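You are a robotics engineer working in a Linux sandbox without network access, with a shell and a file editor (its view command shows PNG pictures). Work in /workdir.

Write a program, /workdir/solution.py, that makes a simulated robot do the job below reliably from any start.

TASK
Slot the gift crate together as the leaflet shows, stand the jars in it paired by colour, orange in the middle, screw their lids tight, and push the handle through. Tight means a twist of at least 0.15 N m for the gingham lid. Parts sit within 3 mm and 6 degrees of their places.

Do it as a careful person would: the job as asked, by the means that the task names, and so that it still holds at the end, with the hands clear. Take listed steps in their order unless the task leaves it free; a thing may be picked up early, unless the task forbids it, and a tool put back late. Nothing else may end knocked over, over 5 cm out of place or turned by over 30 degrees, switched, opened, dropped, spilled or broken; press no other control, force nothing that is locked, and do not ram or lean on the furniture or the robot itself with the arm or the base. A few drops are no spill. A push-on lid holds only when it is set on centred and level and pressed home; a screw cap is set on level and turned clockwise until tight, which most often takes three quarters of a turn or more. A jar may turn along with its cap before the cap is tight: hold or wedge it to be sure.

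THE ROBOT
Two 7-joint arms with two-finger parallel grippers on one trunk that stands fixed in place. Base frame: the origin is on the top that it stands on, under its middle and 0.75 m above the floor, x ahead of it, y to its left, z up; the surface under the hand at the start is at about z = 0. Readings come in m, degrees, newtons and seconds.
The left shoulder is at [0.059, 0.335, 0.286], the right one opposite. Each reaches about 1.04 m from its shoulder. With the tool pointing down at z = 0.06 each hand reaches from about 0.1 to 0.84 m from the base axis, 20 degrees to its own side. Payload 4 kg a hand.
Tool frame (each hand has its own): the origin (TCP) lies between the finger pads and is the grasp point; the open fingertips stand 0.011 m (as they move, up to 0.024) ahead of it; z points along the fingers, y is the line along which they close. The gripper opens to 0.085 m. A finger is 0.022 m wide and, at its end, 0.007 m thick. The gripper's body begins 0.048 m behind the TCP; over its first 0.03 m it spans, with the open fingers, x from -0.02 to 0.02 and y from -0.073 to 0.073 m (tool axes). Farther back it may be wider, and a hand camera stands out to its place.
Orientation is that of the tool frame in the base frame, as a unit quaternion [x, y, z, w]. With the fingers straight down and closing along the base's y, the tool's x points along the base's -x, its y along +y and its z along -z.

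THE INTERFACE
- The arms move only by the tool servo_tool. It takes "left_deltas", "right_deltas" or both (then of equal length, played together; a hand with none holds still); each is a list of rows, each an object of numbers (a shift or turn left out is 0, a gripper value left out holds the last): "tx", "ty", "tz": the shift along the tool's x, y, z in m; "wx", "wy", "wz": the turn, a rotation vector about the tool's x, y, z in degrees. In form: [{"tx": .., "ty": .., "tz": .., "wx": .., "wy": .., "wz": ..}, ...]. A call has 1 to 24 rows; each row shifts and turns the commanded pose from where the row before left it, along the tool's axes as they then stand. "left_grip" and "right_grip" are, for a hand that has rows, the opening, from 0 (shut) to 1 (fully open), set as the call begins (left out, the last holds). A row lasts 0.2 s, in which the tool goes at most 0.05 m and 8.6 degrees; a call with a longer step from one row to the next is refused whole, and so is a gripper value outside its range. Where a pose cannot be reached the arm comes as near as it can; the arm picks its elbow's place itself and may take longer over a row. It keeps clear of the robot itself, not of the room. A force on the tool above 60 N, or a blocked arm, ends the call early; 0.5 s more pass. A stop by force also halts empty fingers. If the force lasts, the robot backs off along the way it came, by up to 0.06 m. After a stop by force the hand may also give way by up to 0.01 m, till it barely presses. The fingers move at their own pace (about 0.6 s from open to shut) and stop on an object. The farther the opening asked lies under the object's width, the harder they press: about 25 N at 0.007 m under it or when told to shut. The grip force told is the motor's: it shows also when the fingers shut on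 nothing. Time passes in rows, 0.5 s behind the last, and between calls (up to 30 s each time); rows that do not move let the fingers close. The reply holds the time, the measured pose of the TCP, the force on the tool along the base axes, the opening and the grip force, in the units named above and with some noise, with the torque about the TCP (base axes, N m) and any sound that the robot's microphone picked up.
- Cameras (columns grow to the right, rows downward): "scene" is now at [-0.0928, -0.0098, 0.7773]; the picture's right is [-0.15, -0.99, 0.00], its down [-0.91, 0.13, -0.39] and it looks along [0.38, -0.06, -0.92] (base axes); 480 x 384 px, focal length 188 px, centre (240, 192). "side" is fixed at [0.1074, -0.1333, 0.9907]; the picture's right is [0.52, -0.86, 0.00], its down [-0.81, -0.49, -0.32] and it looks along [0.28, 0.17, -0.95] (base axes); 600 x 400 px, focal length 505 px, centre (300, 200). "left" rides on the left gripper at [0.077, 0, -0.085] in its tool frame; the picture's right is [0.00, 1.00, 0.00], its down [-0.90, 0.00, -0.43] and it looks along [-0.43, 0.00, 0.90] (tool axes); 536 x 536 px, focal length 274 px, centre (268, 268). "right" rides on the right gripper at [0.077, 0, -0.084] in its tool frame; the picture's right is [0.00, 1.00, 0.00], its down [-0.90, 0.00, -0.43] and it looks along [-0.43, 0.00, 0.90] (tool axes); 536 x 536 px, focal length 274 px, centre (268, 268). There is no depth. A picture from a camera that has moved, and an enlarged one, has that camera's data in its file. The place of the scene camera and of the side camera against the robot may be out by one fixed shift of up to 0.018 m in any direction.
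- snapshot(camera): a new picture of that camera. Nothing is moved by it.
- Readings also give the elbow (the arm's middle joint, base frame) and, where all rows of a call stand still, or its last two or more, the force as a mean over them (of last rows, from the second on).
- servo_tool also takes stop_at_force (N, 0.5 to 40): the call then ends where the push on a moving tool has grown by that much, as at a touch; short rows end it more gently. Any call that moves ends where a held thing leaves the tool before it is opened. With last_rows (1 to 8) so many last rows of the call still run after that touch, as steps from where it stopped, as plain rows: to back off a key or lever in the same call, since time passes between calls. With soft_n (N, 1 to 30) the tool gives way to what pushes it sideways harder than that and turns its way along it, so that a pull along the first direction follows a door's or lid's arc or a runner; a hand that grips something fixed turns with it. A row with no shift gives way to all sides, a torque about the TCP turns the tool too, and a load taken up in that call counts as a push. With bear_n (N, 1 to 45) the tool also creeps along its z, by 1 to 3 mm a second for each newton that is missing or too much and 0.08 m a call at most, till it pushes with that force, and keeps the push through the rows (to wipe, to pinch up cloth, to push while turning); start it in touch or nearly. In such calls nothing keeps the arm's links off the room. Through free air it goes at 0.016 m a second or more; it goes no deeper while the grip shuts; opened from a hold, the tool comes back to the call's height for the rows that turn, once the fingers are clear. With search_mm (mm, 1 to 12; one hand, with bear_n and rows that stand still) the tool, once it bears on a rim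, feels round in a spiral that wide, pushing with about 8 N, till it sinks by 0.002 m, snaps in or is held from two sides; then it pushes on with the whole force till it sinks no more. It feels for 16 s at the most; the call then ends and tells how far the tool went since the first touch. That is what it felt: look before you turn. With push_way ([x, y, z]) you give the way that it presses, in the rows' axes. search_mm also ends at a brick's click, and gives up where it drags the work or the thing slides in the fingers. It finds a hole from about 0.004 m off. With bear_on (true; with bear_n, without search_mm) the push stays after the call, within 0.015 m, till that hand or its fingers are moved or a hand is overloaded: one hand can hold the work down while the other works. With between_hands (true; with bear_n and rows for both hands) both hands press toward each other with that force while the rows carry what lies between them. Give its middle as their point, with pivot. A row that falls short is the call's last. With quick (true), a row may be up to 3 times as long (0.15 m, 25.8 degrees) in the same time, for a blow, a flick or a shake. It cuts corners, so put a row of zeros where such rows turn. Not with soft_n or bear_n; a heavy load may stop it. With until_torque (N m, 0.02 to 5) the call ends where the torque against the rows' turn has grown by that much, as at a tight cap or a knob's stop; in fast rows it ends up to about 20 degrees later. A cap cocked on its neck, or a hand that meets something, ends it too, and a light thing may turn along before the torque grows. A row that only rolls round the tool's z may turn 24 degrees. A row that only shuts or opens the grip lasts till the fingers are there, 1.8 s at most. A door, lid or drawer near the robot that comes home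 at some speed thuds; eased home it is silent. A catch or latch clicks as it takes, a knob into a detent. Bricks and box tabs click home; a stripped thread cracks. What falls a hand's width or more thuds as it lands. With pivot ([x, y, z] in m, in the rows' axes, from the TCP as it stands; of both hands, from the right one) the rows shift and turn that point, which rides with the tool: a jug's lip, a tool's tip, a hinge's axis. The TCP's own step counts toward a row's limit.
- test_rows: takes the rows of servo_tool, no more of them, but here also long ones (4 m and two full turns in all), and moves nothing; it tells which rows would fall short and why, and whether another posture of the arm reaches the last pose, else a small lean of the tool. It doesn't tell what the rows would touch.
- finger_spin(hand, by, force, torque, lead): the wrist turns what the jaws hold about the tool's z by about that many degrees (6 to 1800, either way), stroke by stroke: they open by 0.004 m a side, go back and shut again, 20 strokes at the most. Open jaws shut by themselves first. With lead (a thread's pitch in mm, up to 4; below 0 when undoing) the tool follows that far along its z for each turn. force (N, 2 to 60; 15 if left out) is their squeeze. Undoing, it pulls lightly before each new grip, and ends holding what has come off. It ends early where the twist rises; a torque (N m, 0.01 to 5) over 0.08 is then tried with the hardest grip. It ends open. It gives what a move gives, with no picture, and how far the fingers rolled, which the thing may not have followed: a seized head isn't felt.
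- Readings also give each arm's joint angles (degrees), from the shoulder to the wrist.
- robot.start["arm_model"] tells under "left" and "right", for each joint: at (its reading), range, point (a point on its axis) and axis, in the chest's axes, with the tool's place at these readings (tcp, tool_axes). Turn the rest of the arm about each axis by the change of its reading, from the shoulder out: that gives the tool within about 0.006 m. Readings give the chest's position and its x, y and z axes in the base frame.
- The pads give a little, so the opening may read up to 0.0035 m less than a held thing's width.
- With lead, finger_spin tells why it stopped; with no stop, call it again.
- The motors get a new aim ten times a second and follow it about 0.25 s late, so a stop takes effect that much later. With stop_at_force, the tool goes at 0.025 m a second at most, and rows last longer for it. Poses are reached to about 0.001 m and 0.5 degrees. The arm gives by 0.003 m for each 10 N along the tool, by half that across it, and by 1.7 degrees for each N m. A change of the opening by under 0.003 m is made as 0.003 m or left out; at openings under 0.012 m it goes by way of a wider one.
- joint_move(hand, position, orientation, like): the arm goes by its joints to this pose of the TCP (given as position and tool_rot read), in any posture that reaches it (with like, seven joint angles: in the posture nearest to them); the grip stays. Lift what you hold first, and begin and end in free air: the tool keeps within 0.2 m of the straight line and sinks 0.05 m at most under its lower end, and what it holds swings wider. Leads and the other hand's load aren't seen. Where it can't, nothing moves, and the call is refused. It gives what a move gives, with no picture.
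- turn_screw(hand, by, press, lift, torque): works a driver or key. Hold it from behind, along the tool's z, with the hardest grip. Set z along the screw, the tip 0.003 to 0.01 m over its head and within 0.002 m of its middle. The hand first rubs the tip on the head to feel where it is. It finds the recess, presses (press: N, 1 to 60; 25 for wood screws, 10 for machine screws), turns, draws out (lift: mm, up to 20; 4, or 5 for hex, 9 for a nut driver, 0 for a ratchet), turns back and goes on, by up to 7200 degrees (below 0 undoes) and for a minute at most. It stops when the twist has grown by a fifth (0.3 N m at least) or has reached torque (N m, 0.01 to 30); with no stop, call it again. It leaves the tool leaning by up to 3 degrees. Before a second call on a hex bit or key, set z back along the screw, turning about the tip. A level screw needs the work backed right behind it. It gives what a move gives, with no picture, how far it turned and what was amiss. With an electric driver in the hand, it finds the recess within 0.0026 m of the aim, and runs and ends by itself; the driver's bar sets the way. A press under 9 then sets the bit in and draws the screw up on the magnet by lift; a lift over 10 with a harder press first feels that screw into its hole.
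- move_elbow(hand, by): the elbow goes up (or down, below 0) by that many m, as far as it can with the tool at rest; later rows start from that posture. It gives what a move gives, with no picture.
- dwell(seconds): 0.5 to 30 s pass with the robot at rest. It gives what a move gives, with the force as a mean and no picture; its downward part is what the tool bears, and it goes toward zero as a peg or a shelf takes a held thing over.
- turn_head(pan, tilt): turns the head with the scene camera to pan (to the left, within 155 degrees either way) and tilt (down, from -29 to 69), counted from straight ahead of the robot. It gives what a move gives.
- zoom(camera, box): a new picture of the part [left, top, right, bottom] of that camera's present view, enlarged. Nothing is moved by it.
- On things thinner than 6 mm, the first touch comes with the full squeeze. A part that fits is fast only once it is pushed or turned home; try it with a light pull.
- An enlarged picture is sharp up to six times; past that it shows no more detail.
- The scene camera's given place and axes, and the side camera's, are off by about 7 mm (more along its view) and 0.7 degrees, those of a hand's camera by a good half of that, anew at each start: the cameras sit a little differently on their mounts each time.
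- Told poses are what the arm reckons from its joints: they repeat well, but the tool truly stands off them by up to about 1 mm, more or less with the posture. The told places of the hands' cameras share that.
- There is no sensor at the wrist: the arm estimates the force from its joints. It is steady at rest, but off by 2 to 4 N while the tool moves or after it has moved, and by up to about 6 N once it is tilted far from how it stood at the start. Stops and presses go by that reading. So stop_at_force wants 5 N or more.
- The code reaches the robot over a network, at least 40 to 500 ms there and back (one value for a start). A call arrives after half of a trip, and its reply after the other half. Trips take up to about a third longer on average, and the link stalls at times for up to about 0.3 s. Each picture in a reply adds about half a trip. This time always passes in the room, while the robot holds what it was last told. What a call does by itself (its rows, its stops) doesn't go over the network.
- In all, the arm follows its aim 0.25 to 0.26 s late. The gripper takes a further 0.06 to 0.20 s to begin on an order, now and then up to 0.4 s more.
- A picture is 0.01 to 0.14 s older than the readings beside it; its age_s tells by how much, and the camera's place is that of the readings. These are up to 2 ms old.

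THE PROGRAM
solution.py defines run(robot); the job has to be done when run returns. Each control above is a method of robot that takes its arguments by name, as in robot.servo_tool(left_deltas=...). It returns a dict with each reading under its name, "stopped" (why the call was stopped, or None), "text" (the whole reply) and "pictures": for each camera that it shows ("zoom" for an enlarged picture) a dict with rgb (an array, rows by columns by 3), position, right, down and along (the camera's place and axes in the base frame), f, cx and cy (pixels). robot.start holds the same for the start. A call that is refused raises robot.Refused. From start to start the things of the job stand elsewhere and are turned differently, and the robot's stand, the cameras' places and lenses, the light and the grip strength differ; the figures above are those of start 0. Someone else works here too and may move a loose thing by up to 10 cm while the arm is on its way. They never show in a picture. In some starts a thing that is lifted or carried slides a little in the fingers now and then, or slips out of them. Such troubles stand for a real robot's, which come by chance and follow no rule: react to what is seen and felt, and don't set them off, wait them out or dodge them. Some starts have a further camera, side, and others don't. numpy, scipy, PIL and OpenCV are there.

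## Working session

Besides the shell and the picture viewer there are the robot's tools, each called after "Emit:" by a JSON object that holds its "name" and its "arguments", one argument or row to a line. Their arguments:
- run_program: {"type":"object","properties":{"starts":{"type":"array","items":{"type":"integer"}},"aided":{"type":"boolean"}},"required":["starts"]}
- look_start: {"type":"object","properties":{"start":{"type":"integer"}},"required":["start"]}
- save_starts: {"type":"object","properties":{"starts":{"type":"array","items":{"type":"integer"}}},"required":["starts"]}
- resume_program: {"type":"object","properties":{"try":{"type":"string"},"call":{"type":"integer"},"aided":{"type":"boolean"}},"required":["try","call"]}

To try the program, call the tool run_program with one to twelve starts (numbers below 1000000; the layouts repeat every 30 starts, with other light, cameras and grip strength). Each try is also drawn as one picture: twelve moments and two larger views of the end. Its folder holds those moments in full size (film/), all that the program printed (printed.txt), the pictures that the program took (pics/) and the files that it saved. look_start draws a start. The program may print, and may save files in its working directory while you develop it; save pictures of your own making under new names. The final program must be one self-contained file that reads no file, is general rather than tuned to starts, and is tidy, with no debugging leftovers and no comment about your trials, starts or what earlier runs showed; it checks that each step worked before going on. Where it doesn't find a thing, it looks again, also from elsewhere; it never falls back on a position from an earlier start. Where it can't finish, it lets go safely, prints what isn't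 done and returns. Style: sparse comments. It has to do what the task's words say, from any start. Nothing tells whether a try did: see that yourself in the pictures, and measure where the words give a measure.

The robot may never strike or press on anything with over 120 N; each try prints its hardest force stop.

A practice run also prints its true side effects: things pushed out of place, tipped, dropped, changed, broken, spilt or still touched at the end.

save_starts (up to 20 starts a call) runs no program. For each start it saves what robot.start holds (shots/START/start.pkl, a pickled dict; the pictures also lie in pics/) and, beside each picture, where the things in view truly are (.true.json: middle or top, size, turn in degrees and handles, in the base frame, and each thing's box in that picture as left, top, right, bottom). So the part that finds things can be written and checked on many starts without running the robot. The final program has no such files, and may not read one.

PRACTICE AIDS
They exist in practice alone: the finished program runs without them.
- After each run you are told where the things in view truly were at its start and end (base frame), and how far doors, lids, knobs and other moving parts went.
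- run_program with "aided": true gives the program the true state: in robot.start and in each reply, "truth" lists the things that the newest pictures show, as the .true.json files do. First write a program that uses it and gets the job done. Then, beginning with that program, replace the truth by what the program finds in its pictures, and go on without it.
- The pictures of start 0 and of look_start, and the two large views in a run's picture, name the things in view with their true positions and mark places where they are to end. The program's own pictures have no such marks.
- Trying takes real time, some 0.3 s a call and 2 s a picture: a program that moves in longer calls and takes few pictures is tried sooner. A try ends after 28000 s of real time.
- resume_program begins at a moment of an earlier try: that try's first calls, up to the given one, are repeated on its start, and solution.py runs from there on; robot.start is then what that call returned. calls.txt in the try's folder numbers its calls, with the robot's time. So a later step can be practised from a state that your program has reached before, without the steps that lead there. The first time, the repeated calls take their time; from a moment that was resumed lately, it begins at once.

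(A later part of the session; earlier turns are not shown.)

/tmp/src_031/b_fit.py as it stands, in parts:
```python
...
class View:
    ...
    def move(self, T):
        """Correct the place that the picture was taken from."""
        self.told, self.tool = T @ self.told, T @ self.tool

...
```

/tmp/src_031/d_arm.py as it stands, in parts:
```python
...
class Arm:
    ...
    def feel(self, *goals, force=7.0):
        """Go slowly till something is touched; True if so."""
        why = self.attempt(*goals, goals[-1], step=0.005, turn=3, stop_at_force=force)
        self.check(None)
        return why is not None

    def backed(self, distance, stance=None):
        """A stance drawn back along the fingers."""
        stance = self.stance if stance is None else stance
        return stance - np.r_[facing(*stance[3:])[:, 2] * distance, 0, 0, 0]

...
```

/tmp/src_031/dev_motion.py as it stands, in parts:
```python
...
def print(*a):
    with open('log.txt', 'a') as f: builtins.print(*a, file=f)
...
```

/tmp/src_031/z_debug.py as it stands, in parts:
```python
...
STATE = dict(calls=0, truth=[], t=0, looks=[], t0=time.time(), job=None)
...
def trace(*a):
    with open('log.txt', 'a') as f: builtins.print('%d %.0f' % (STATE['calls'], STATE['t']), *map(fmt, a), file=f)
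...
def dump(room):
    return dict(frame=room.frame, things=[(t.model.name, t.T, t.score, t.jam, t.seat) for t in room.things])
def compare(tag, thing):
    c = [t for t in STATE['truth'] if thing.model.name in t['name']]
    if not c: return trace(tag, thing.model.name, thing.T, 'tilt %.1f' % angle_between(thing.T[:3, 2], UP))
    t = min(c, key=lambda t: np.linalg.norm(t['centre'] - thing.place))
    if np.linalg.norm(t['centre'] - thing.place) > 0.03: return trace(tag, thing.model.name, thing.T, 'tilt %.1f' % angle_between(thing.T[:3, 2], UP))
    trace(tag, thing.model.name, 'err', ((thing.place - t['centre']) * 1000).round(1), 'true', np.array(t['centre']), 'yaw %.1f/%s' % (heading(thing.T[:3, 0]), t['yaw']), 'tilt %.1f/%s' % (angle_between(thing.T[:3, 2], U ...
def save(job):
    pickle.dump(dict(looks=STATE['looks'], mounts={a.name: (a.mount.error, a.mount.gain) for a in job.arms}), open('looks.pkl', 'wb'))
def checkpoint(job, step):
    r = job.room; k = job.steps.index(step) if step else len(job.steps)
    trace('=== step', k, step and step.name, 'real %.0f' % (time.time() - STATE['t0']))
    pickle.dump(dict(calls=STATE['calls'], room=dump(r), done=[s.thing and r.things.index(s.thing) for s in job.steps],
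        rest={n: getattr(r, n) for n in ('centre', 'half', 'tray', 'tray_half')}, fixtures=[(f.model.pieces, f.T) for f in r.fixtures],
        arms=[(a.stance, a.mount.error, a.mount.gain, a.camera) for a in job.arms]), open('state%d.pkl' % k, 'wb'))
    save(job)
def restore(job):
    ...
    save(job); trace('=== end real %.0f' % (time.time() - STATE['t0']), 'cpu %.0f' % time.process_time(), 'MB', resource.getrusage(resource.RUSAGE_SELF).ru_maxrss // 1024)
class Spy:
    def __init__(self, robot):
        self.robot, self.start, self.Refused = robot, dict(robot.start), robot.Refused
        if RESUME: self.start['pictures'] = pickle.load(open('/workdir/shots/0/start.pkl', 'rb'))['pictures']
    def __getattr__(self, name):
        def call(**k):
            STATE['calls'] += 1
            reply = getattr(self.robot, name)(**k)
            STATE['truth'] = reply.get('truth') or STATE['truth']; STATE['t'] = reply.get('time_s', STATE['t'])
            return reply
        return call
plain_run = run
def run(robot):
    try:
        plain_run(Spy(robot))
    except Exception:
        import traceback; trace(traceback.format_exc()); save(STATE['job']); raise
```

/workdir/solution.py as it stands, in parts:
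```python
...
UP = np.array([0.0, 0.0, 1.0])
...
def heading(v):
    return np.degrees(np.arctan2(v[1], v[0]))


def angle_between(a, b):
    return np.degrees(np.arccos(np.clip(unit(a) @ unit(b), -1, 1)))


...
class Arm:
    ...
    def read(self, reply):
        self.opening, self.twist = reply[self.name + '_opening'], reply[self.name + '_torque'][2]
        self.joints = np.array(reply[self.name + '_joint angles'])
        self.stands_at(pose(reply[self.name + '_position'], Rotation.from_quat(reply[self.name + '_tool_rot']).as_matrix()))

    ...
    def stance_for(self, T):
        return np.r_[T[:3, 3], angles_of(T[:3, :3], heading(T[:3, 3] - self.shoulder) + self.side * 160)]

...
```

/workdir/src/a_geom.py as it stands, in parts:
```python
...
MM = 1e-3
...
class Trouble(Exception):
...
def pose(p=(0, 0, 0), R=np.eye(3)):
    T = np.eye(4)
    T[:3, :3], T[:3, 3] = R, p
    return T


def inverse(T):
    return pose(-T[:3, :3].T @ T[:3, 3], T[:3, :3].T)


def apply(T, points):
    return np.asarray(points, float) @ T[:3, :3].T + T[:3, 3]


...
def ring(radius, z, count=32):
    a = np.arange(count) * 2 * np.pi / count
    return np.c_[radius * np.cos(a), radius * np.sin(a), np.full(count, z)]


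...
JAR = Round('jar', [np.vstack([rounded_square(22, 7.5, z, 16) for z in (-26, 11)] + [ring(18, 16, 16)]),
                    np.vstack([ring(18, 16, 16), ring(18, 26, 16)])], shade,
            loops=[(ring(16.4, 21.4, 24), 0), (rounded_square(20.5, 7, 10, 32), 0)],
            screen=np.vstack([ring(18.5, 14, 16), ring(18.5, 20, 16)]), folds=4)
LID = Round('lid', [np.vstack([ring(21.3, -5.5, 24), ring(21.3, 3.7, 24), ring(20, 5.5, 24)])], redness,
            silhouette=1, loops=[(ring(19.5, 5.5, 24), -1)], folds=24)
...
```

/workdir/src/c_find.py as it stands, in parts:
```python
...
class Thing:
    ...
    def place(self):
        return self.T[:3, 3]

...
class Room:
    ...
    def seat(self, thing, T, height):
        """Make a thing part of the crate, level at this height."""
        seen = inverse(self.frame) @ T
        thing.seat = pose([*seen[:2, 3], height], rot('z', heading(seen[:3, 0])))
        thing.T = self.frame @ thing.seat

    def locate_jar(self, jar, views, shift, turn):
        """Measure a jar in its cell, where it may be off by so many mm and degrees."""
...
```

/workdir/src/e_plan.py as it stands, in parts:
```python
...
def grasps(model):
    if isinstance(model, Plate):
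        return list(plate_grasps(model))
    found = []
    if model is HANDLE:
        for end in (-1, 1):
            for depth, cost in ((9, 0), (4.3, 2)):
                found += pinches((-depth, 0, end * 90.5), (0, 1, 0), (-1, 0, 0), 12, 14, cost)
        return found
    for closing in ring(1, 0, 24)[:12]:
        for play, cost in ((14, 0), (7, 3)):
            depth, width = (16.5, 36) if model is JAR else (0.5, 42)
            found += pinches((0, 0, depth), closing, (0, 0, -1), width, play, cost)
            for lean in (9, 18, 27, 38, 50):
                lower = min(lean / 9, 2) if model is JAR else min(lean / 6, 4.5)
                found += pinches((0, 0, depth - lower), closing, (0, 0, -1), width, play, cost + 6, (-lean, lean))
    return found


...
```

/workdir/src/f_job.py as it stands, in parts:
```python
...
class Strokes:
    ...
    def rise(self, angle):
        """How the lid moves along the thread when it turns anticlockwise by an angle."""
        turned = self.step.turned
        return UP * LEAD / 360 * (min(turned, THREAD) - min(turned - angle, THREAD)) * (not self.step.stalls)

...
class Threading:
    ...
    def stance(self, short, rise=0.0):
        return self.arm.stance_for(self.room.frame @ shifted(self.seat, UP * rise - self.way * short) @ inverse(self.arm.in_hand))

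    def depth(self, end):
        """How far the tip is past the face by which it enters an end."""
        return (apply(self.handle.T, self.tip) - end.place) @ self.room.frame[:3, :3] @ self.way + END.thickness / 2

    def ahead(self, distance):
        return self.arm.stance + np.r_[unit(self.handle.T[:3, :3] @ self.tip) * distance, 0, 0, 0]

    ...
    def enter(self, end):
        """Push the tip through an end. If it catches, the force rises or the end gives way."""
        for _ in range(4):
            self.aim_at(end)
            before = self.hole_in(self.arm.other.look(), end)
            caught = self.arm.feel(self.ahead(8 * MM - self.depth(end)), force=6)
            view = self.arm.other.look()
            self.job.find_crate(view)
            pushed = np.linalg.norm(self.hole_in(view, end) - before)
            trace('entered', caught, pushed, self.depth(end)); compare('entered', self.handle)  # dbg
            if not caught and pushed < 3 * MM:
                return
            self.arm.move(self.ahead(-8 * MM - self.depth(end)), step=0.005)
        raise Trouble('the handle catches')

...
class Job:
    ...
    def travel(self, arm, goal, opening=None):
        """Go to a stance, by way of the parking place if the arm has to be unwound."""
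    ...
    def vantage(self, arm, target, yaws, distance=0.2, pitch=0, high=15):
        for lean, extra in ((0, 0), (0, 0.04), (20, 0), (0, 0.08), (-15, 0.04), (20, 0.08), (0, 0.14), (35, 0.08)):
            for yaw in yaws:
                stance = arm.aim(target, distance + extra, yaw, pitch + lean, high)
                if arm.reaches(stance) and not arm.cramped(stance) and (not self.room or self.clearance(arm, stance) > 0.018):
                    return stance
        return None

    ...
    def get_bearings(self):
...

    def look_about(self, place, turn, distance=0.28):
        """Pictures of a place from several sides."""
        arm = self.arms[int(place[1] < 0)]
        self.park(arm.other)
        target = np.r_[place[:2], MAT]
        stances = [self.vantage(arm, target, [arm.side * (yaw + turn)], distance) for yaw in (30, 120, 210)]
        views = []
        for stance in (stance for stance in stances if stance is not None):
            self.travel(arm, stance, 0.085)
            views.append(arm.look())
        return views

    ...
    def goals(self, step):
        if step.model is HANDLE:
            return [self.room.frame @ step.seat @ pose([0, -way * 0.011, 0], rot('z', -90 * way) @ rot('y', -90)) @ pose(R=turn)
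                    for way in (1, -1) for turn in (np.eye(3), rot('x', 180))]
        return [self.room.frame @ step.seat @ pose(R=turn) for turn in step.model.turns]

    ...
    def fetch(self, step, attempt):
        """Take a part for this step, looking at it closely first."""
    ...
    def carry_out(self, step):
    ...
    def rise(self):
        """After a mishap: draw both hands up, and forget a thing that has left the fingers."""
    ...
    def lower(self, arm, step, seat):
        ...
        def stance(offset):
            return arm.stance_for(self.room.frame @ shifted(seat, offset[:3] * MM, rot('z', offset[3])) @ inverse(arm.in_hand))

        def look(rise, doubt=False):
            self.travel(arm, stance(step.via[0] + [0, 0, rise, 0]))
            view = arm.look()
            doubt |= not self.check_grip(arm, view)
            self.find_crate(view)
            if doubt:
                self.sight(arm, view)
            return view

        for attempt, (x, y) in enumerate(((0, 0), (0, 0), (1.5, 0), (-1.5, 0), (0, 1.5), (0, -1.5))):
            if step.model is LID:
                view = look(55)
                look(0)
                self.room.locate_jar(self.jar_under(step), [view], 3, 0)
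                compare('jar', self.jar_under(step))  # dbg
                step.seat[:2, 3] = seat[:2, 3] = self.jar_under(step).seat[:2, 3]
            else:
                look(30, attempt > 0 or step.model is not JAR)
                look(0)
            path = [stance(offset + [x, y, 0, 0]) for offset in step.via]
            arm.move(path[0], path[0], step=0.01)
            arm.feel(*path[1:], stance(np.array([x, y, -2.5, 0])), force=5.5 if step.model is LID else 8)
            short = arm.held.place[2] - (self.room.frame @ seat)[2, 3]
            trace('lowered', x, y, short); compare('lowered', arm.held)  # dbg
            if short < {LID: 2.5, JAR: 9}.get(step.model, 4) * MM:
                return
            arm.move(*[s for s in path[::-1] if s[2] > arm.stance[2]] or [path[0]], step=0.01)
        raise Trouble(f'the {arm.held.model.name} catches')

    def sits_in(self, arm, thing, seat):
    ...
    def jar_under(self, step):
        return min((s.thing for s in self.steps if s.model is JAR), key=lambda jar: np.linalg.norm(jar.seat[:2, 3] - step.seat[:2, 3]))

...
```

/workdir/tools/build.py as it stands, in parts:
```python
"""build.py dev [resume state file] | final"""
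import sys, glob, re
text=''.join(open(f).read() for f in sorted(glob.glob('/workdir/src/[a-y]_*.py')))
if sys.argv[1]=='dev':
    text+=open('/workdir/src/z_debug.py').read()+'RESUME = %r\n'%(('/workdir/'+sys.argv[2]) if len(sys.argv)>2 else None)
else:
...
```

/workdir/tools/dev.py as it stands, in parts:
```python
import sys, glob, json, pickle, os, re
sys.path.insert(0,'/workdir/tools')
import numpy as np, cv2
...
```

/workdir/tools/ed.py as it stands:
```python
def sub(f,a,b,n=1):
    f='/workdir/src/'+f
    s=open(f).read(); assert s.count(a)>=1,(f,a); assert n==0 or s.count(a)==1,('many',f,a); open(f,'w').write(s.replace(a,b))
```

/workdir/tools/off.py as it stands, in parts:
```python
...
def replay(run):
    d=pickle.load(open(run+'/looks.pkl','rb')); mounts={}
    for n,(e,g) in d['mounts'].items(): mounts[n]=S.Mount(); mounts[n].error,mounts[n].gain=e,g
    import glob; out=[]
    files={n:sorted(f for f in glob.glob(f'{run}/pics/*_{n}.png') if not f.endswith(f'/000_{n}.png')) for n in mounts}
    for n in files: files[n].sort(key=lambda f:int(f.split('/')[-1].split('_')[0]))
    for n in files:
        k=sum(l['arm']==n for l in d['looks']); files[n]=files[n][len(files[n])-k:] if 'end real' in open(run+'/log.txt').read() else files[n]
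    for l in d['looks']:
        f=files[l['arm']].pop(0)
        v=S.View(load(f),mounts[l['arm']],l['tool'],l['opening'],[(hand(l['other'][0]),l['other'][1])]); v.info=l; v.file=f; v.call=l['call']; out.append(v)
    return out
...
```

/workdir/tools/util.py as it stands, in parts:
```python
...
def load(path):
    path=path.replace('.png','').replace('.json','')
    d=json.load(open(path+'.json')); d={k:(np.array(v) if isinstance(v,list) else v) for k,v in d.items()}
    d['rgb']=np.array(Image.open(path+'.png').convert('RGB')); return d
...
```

```bash
cd /workdir && grep -H "TROUBLE" runs/0{27,28,29,30,31,32,33}*/log.txt | sed 's/runs\///; s/\/log.txt//' | cut -c1-140 | grep -v "is to be found\|out of the fingers\|catches" | head -70; grep -h -A3 "lowered [-0-9]" runs/033_start16/log.txt | grep -i "lid\|jar" | sed -n 13,45p | cut -c1-150
```

```text
027_start0:98 185 TROUBLE the left arm was stopped: out of reach
027_start0:104 197 TROUBLE the left arm was stopped: out of reach
027_start0:110 209 TROUBLE the left arm was stopped: out of reach
027_start0:116 219 TROUBLE the left arm was stopped: out of reach
027_start0:122 230 TROUBLE the left arm was stopped: out of reach
027_start0:128 241 TROUBLE the left arm was stopped: out of reach
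027_start1:216 397 TROUBLE the short divider is not in its place
027_start1:246 452 TROUBLE the short divider slipped out
027_start1:660 1401 TROUBLE the short divider is not where it was
027_start13:121 222 TROUBLE the side is not in its place
027_start13:182 323 TROUBLE the side is not in its place
027_start13:596 964 TROUBLE the lid is not between the fingers
027_start13:601 971 TROUBLE no room to turn the lid
027_start13:603 976 TROUBLE no room to turn the lid
027_start13:605 980 TROUBLE no room to turn the lid
027_start13:607 982 TROUBLE no room to turn the lid
027_start13:609 985 TROUBLE no room to turn the lid
027_start13:611 988 TROUBLE no room to turn the lid
027_start14:199 368 TROUBLE the short divider is not in its place
027_start7:193 329 TROUBLE the short divider is not in its place
027_start7:251 415 TROUBLE the right arm was stopped: out of reach
027_start7:257 427 TROUBLE the right arm was stopped: out of reach
027_start7:263 439 TROUBLE the right arm was stopped: out of reach
028_start0:160 263 TROUBLE the long divider is out of reach
028_start0:169 276 TROUBLE the long divider is out of reach
028_start0:178 288 TROUBLE the long divider is out of reach
028_start0:187 301 TROUBLE the long divider is out of reach
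028_start0:196 312 TROUBLE the long divider is out of reach
028_start0:205 324 TROUBLE the long divider is out of reach
028_start0:214 335 TROUBLE the long divider is out of reach
028_start1:86 179 TROUBLE the left arm was stopped: stopped in row 3 (left hand): the held thing left the tool; the commanded pose is now th
028_start1:395 691 TROUBLE the right arm was stopped: stopped in row 4 (right hand): the held thing left the tool; the commanded pose is now
028_start1:597 1046 TROUBLE the fingers slip before the lid is tight
028_start1:609 1067 TROUBLE the lid is not between the fingers
028_start1:621 1087 TROUBLE the lid is not between the fingers
028_start1:633 1109 TROUBLE the lid is not between the fingers
028_start1:644 1133 TROUBLE the right arm was stopped: stopped in row 4 (right hand): the held thing left the tool; the commanded pose is no
028_start1:655 1156 TROUBLE the right arm was stopped: stopped in row 3 (right hand): the held thing left the tool; the commanded pose is no
028_start1:668 1184 TROUBLE the right arm was stopped: stopped in row 4 (right hand): the held thing left the tool; the commanded pose is no
028_start13:352 520 TROUBLE the left arm was stopped: stopped in row 3 (left hand): the held thing left the tool; the commanded pose is now 
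028_start14:634 1129 TROUBLE the grape lid is not where it was
028_start7:332 522 TROUBLE the right arm was stopped: stopped in row 3 (right hand): the held thing left the tool; the commanded pose is now
028_start7:400 632 TROUBLE the lid was not gripped
031_start3:188 330 TROUBLE the left arm was stopped: stopped in row 3 (left hand): the held thing left the tool; the commanded pose is now t
031_start3:527 858 TROUBLE the lid was not gripped
031_start5:134 238 TROUBLE the side slipped out
032_start2:802 1268 TROUBLE the lid was set down for a new grip
033_start1:211 411 TROUBLE the left arm was stopped: stopped in row 8 (left hand): the held thing left the tool; the commanded pose is now t
033_start15:739 1460 TROUBLE the jar does not stand square
033_start16:130 270 TROUBLE the side was set down for a new grip
033_start16:362 697 TROUBLE the jar was not gripped
033_start16:446 844 TROUBLE the right arm was stopped: stopped in row 20 (right hand): the held thing left the tool; the commanded pose is n
033_start16:469 892 TROUBLE the lid was not gripped
033_start17:494 1026 TROUBLE the lid is not between the fingers
033_start17:794 1612 TROUBLE the lid was set down for a new grip
033_start21:979 1556 TROUBLE the handle is not seen in its holes
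033_start21:986 1566 TROUBLE the handle is not seen in its holes
033_start21:993 1578 TROUBLE the handle is not seen in its holes
033_start21:1000 1590 TROUBLE the handle is not seen in its holes
033_start21:1007 1605 TROUBLE the handle is not seen in its holes
033_start21:1016 1622 TROUBLE the handle is not seen in its holes
033_start21:1025 1642 TROUBLE the handle is not seen in its holes
033_start41:63 132 TROUBLE the left arm was stopped: stopped in row 9 (left hand): the held thing left the tool; the commanded pose is now t
492 937 lowered lid [369.   57.1  77.3] y59.77 tilt 0.3
495 940 held before lid [368.8  45.9 163.9] y59.81 tilt 0.3
495 940 held 0.86 lid [368.8  46.  164. ] y59.81 tilt 0.1
499 946 lowered lid [369.2  59.8  78.4] y59.79 tilt 0.3
502 949 held before lid [368.4  48.1 163. ] y59.81 tilt 0.2
502 949 held 0.85 lid [368.4  48.2 163.1] y59.81 tilt 0.1
506 956 lowered lid [372.1  57.7  78.6] y60.22 tilt 0.0
509 959 held before lid [370.3  46.1 163.3] y60.24 tilt 0.1
509 959 held 0.87 lid [370.3  46.3 163.4] y60.22 tilt 0.2
513 965 lowered lid [367.4  59.1  78.5] y59.72 tilt 0.1
516 968 held before lid [368.8  47.7 163.6] y59.73 tilt 0.2
516 968 held 0.84 lid [368.8  47.8 163.7] y59.71 tilt 0.2
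520 975 lowered lid [369.3  60.2  78.3] y60.22 tilt 0.4
523 978 held before lid [368.6  47.3 163.7] y59.74 tilt 0.3
523 978 held 0.86 lid [368.6  47.5 163.9] y59.73 tilt 0.2
527 984 lowered lid [368.9  56.1  73.1] y60.22 tilt 0.1
531 988 placed 0.70 lid [368.7  55.8  73. ] y60.24 tilt 0.1
601 1116 lowered lid err [ 0.8 -0.6  0.3] true [0.311 0.056 0.073] yaw -164.9/105.0 tilt 0.2/1
605 1119 placed 0.78 lid err [ 0.4 -0.7 -0.3] true [0.311 0.056 0.073] yaw -165.0/105.0 tilt 0.2/0
672 1239 lowered lid err [-1.3 -0.7 -0.4] true [ 0.369 -0.001  0.073] yaw 90.1/0.0 tilt 0.1/0
676 1243 placed 0.93 lid err [-0.9 -1.4 -0.3] true [ 0.369 -0.001  0.073] yaw 90.2/0.0 tilt 0.8/0
736 1350 lowered lid [312.5  -0.5  73.6] y165.56 tilt 0.1
740 1354 placed 0.86 lid [312.8  -1.5  73.1] y167.42 tilt 0.1
794 1452 lowered lid [369.2 -55.9  73.3] y-59.96 tilt 0.2
798 1456 placed 0.78 lid [369.  -56.4  72.6] y-60.05 tilt 0.3grep: runs/029*/log.txt: No such file or directory
```

```bash
cd /workdir && rm -rf /tmp/src_033 && cp -r src /tmp/src_033 && cat > tools/e1.py <<'EOF'
import sys; sys.path.insert(0,'/workdir/tools')
from ed import sub
sub('f_job.py', '''        for attempt, (x, y) in enumerate(((0, 0), (0, 0), (1.5, 0), (-1.5, 0), (0, 1.5), (0, -1.5))):
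            if step.model is LID:
                view = look(55)
                look(0)
                self.room.locate_jar(self.jar_under(step), [view], 3, 0)
                compare('jar', self.jar_under(step))  # dbg
                step.seat[:2, 3] = seat[:2, 3] = self.jar_under(step).seat[:2, 3]
            else:
                look(30, attempt > 0 or step.model is not JAR)
                look(0)
            path = [stance(offset + [x, y, 0, 0]) for offset in step.via]
            arm.move(path[0], path[0], step=0.01)
            arm.feel(*path[1:], stance(np.array([x, y, -2.5, 0])), force=5.5 if step.model is LID else 8)
            short = arm.held.place[2] - (self.room.frame @ seat)[2, 3]
            trace('lowered', x, y, short); compare('lowered', arm.held)  # dbg
            if short < {LID: 2.5, JAR: 9}.get(step.model, 4) * MM:
                return
            arm.move(*[s for s in path[::-1] if s[2] > arm.stance[2]] or [path[0]], step=0.01)
        raise Trouble(f'the {arm.held.model.name} catches')
''', '''        def short(x, y, *path):
            """Press down at this offset. Returns how many mm too high the thing stops."""
            arm.feel(*path, stance(np.array([x, y, -2.5, 0])), force=5.5 if step.model is LID else 8)
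            trace('lowered', x, y, arm.held.place[2] - (self.room.frame @ seat)[2, 3]); compare('lowered', arm.held)  # dbg
            return (arm.held.place[2] - (self.room.frame @ seat)[2, 3]) / MM

        def lid_on(high):
            """Feel for the neck from just above the rim: a lid that is partly on would pull its jar out if lifted."""
            for x, y, _ in (*ring(1.6, 0, 6)[[1, 4, 2, 5, 0, 3]], *ring(3.1, 0, 8), (0, 0, 0)):
                if 2.5 <= high < 4.3:
                    high = min(high, short(*apply(inverse(self.room.frame), arm.held.place)[:2] / MM - seat[:2, 3] / MM))
                if not 2.5 <= high < 7.5:
                    break
                arm.move(arm.backed(4 * MM), *[stance(np.array([x, y, 9, 0]))] * 2, step=0.004)
                high = short(x, y)
            return high < 2.5

        for attempt, (x, y) in enumerate(((0, 0), (0, 0), (1.5, 0), (-1.5, 0), (0, 1.5), (0, -1.5))[:2 if step.model is LID else 6]):
            if step.model is LID:
                view = look(55)
                look(0)
                self.room.locate_jar(self.jar_under(step), [view], 3, 0)
                compare('jar', self.jar_under(step))  # dbg
                step.seat[:2, 3] = seat[:2, 3] = self.jar_under(step).seat[:2, 3]
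            else:
                look(30, attempt > 0 or step.model is not JAR)
                look(0)
            path = [stance(offset + [x, y, 0, 0]) for offset in step.via]
            arm.move(path[0], path[0], step=0.01)
            high = short(x, y, *path[1:])
            if lid_on(high) if step.model is LID else high < (9 if step.model is JAR else 4):
                return
            arm.move(*[s for s in path[::-1] if s[2] > arm.stance[2]] or [path[0]], step=0.01)
        raise Trouble(f'the {arm.held.model.name} catches')
''')
sub('e_plan.py', 'end * 90.5)', 'end * 94.5)')
sub('f_job.py', 'pose([0, -way * 0.011, 0]', 'pose([0, -way * 0.007, 0]')
sub('f_job.py', "caught = self.arm.feel(self.ahead(8 * MM - self.depth(end)), force=6)", "caught = self.arm.feel(self.ahead(12 * MM - self.depth(end)), force=6)")
EOF
python3 tools/e1.py; grep -n "tip\|miss\|entered\|end \|handle" runs/033_start21/log.txt | sed -n 1,60p | tail -42 | cut -c1-170
```

```text
29:83 168 plan direct end 0.3117 left [ 0.2927  0.22    0.1337 89.9879  0.      0.    ] 0.022
30:86 171 seen end err [ 0.6 -0.1  0. ] true [0.292 0.22  0.072] yaw 90.0/-90.0 tilt 0.0/0
31:86 171 plan direct end 0.3117 left [ 0.2926  0.2199  0.1337 89.9704  0.      0.    ] 0.022
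32:90 177 grip end 0.0081 0.008
33:94 182 held before end err [-0.4 -0.5 -0.1] true [0.341 0.084 0.131] yaw -0.2/180.0 tilt 0.1/0
34:94 182 held 0.87 end err [-0.  -0.5 -0.3] true [0.341 0.084 0.131] yaw -0.3/180.0 tilt 0.4/0
38:98 189 sighted 0.91 end err [ 0.5 -0.4  0.6] true [0.341 0.084 0.131] yaw -0.2/180.0 tilt 0.5/0
39:102 198 held before end err [ 0.8 -0.7  0.7] true [0.339 0.085 0.101] yaw -0.1/180.0 tilt 0.0/0
40:102 198 held 0.86 end err [ 0.1 -0.8  0.7] true [0.339 0.085 0.101] yaw -0.0/180.0 tilt 0.2/0
44:104 201 lowered end err [ 0.9 -0.3  1.1] true [0.341 0.084 0.073] yaw -0.0/180.0 tilt 0.1/0
47:110 208 placed 0.78 end err [ 0.7 -0.1  0. ] true [0.341 0.084 0.073] yaw -0.2/180.0 tilt 0.0/0
713:928 1472 === step 19 handle real 1442
714:928 1472 plan direct handle 48.1 left [ 0.5147  0.0905  0.0398 89.9903  0.3757 -0.0001] 0.026
715:932 1482 seen handle err [ 0.2 -0.4  0.4] true [0.515 0.    0.023] yaw -90.1/0.0 tilt 89.8/90
716:932 1482 plan direct handle 8.421 left [ 0.5153  0.0901  0.0394 89.9286  0.1813 -0.0002] 0.026
717:935 1485 seen handle err [ 0.2 -0.1  0.5] true [0.515 0.    0.023] yaw 90.0/0.0 tilt 90.2/90
718:935 1485 plan direct handle 8.994 left [ 0.5152  0.0905  0.0389 89.9914 -0.2421  0.    ] 0.026
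719:939 1491 grip handle 0.0117 0.012
720:943 1496 held before handle err [-0.7 -0.4  1.1] true [0.353 0.213 0.17 ] yaw 44.7/176.0 tilt 90.1/90
721:943 1496 held 0.93 handle err [-0.4  1.   0.4] true [0.353 0.213 0.17 ] yaw 80.8/176.0 tilt 90.6/90
723:948 1504 end 0.8598 [-0.1747 -0.1154  0.6675]
724:951 1511 end 0.833 [-0.39   -1.1302 -0.6096]
725:951 1511 tip 0.8548 [ 1.1359 -0.0129 -0.6376]
726:951 1511 handle handle err [ 1.3 -0.3  0.6] true [0.352 0.202 0.12 ] yaw -39.8/174.0 tilt 89.9/90
727:952 1513 miss [-0.9189  0.056   0.2444] -0.003892
728:953 1513 end 0.8247 [-0.1019 -1.1115 -0.802 ]
730:955 1514 end 0.8534 [0.4012 0.2247 0.1631]
731:955 1514 entered False 0.001096 0.006724
732:955 1514 entered handle err [1.2 0.1 1.3] true [0.351 0.181 0.121] yaw 100.4/172.0 tilt 90.0/90
733:961 1525 end 0.8441 [0.8368 0.1162 0.2439]
734:964 1533 end 0.8635 [0.4156 1.427  0.0851]
735:964 1533 tip 0.7277 [-0.4532 -1.5556  1.7255]
736:964 1533 handle handle err [ 0.3 -1.7  0.8] true [0.341 0.029 0.121] yaw 87.0/168.0 tilt 90.8/90
737:965 1534 miss [ 2.4021 -0.1434 -0.5646] -0.004309
738:967 1535 end 0.8583 [0.4139 1.4908 0.1244]
739:970 1542 end 0.8597 [0.5505 0.0527 0.5598]
740:970 1542 tip 0.754 [-0.4194 -0.3771 -1.2044]
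741:970 1542 handle handle err [-0.1 -1.9 -0.2] true [0.341 0.026 0.121] yaw -86.5/100.0 tilt 89.8/91
742:971 1544 miss [-0.3467  0.0212 -0.3102] -0.002614
743:972 1544 end 0.8498 [ 1.135   0.009  -0.0769]
745:974 1546 end 0.4673 [0.6489 1.9635 0.5556]
746:974 1546 entered False 0.001485 0.006259
```

```bash
cd /workdir && cat > tools/e1.py <<'EOF'
import sys; sys.path.insert(0,'/workdir/tools')
from ed import sub
sub('f_job.py', "if not caught and pushed < 3 * MM:", "if pushed < 3 * MM and (not caught or self.depth(end) > 9 * MM):")
sub('f_job.py', '''        stances = [self.vantage(arm, target, [arm.side * (yaw + turn)], distance) for yaw in (30, 120, 210)]
''', '''        sights = [(arm.side * (yaw + turn), 0) for yaw in (30, 120, 210)]
        sights += [(heading(target - arm.shoulder) + arm.side * (yaw + turn / 3), -20) for yaw in (290, 205, 115, 30)] * slanted
        stances = [self.vantage(arm, target, [yaw], distance, pitch) for yaw, pitch in sights]
''')
sub('f_job.py', "def look_about(self, place, turn, distance=0.28):", "def look_about(self, place, turn, distance=0.28, slanted=False):")
sub('z_debug.py', '''            STATE['calls'] += 1
            reply = getattr(self.robot, name)(**k)
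''', '''            reply = dropping(self.robot, k) if name == 'servo_tool' and DROP else None
            if reply is None:
                STATE['calls'] += 1
                reply = getattr(self.robot, name)(**k)
''')
sub('z_debug.py', '''class Spy:
''', '''def dropping(robot, k):
    """Test aid: open the fingers in mid carry now and then."""
    arm = next((a for a in STATE['job'].arms if a.held and a.name + '_deltas' in k), None) if STATE['job'] else None
    if arm is None or 'stop_at_force' in k or arm.name + '_grip' in k or arm.other.held: return None
    rng = STATE.setdefault('rng', np.random.default_rng(int(abs(robot.start['left_position'][0]) * 1e4) + SEED))
    if STATE.get('carry') is not arm.grasp or STATE.get('carried') is not arm.held or STATE.get('tries') != arm.held.tries:
        STATE['carry'], STATE['carried'], STATE['tries'] = arm.grasp, arm.held, arm.held.tries
        chance = DROP.get(arm.held.model.name, 0) * STATE.get('armed', 1) * (STATE.get('dropped', 0) < 1)
        STATE['left'] = (rng.integers(3, 6) if rng.random() < 0.25 else rng.integers(6, 26)) if rng.random() < chance else 1e9
    rows = k[arm.name + '_deltas']
    if STATE['left'] > len(rows):
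        STATE['left'] -= len(rows); return None
    n, key = max(int(STATE['left']), 1), arm.name + '_deltas'
    STATE['left'] = 1e9; STATE['calls'] += 3; STATE['dropped'] = STATE.get('dropped', 0) + 1
    lean = rng.normal(0, 3, 2) * (n > 2 or arm.held.place[2] > 0.09)
    reply = robot.servo_tool(**{key: rows[:n] + [dict(wx=float(np.clip(lean[0], -5, 5)), wy=float(np.clip(lean[1], -5, 5)))] * (3 if n < 22 else 0)})
    arm.read(reply); trace('DROPPING', arm.held.model.name, arm.held.T, 'tilt %.0f' % angle_between(arm.held.T[:3, 2], UP))
    STATE.setdefault('drops', []).append(dict(call=STATE['calls'], name=arm.held.model.name, jam=arm.held.jam, T=arm.held.T))
    robot.servo_tool(**{key: (rows[n:n + 2] + [{}] * 4)[:4], arm.name + '_grip': float(min((arm.opening + 0.007) / 0.085, 1))})
    reply = dict(robot.servo_tool(**{key: [{}] * 2, arm.name + '_grip': 0.0}))
    reply['stopped'] = 'the held thing left the tool (forced)'
    return reply
def gather(job):
    restore(job); job.get_bearings(); STATE['armed'] = 0
    built = [7, 7, 4, 2, 7, 0][int(abs(job.robot.start['left_position'][0]) * 1e4) % 6]
    order = job.steps[:built] + job.steps[built:7] + [job.steps[k] for k in (19, 7, 13, 9, 14, 11, 15, 8, 16, 10, 17)][:11 if built == 7 else 5]
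    for k, step in enumerate(order):
        checkpoint(job, step); STATE['dropped'] = 0
        if k < built:
            job.carry_out(step); continue
        STATE['armed'] = 1
        try:
            arm = job.fetch(step, 0)
            for _ in range(3):
                job.travel(arm, arm.stance_for(pose([*(job.room.frame @ step.seat)[:2, 3], 0.2], arm.tool[:3, :3])))
                job.travel(arm, arm.park)
        except (Trouble, job.robot.Refused) as trouble:
            trace('TROUBLE', trouble); job.rise()
        if job.lost is not None:
            place, job.lost = job.lost, None
            try: job.look_about(place, 0, slanted=True)
            except Trouble as trouble: trace('TROUBLE', trouble); job.rise()
    checkpoint(job, None)
class Spy:
''')
sub('z_debug.py', "pickle.dump(dict(looks=STATE['looks'],", "pickle.dump(dict(drops=STATE.get('drops'), looks=STATE['looks'],")
sub('z_debug.py', "    trace('=== step', k,", "    STATE['dropped'] = 0\n    trace('=== step', k,")
sub('z_debug.py', "    try:\n        plain_run(Spy(robot))", "    if GATHER: Job.work = gather\n    try:\n        plain_run(Spy(robot))")
EOF
python3 tools/e1.py; python3 - <<'EOF'
s=open('/workdir/tools/build.py').read()
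s=s.replace("import sys, glob, re","import sys, glob, re, os").replace("else:\n    lines","    text+='DROP = %s\\nGATHER = %s\\nSEED = %s\\n'%(os.environ.get('DROP','{}'),os.environ.get('GATHER','0'),os.environ.get('SEED','0'))\nelse:\n    lines")
open('/workdir/tools/build.py','w').write(s)
EOF
GATHER=1 DROP="dict.fromkeys(MODELS, 1)" python3 tools/build.py dev; tail -5 solution.py; python3 - <<'EOF'
import pickle
for s in range(0,40):
    try: d=pickle.load(open(f'/workdir/shots/{s}/start.pkl','rb')); print(s,[7,7,4,2,7,0][int(abs(d['left_position'][0])*1e4)%6],end='; ')
    except Exception as e: pass
EOF
```

```text
2318 lines
        import traceback; trace(traceback.format_exc()); save(STATE['job']); raise
RESUME = None
DROP = dict.fromkeys(MODELS, 1)
GATHER = 1
SEED = 0
0 4; 1 7; 2 2; 3 2; 4 7; 5 7; 6 7; 7 7; 8 7; 9 0; 10 7; 11 2; 12 4; 13 7; 14 4; 15 7; 16 2; 17 7; 18 2; 19 0; 20 2; 21 7; 22 7; 23 7; 24 4; 25 4; 26 2; 27 0; 28 0; 29 7; 30 7; 31 4; 32 7; 33 2; 34 7; 35 4; 36 4; 37 2; 38 7; 39 0; 
```

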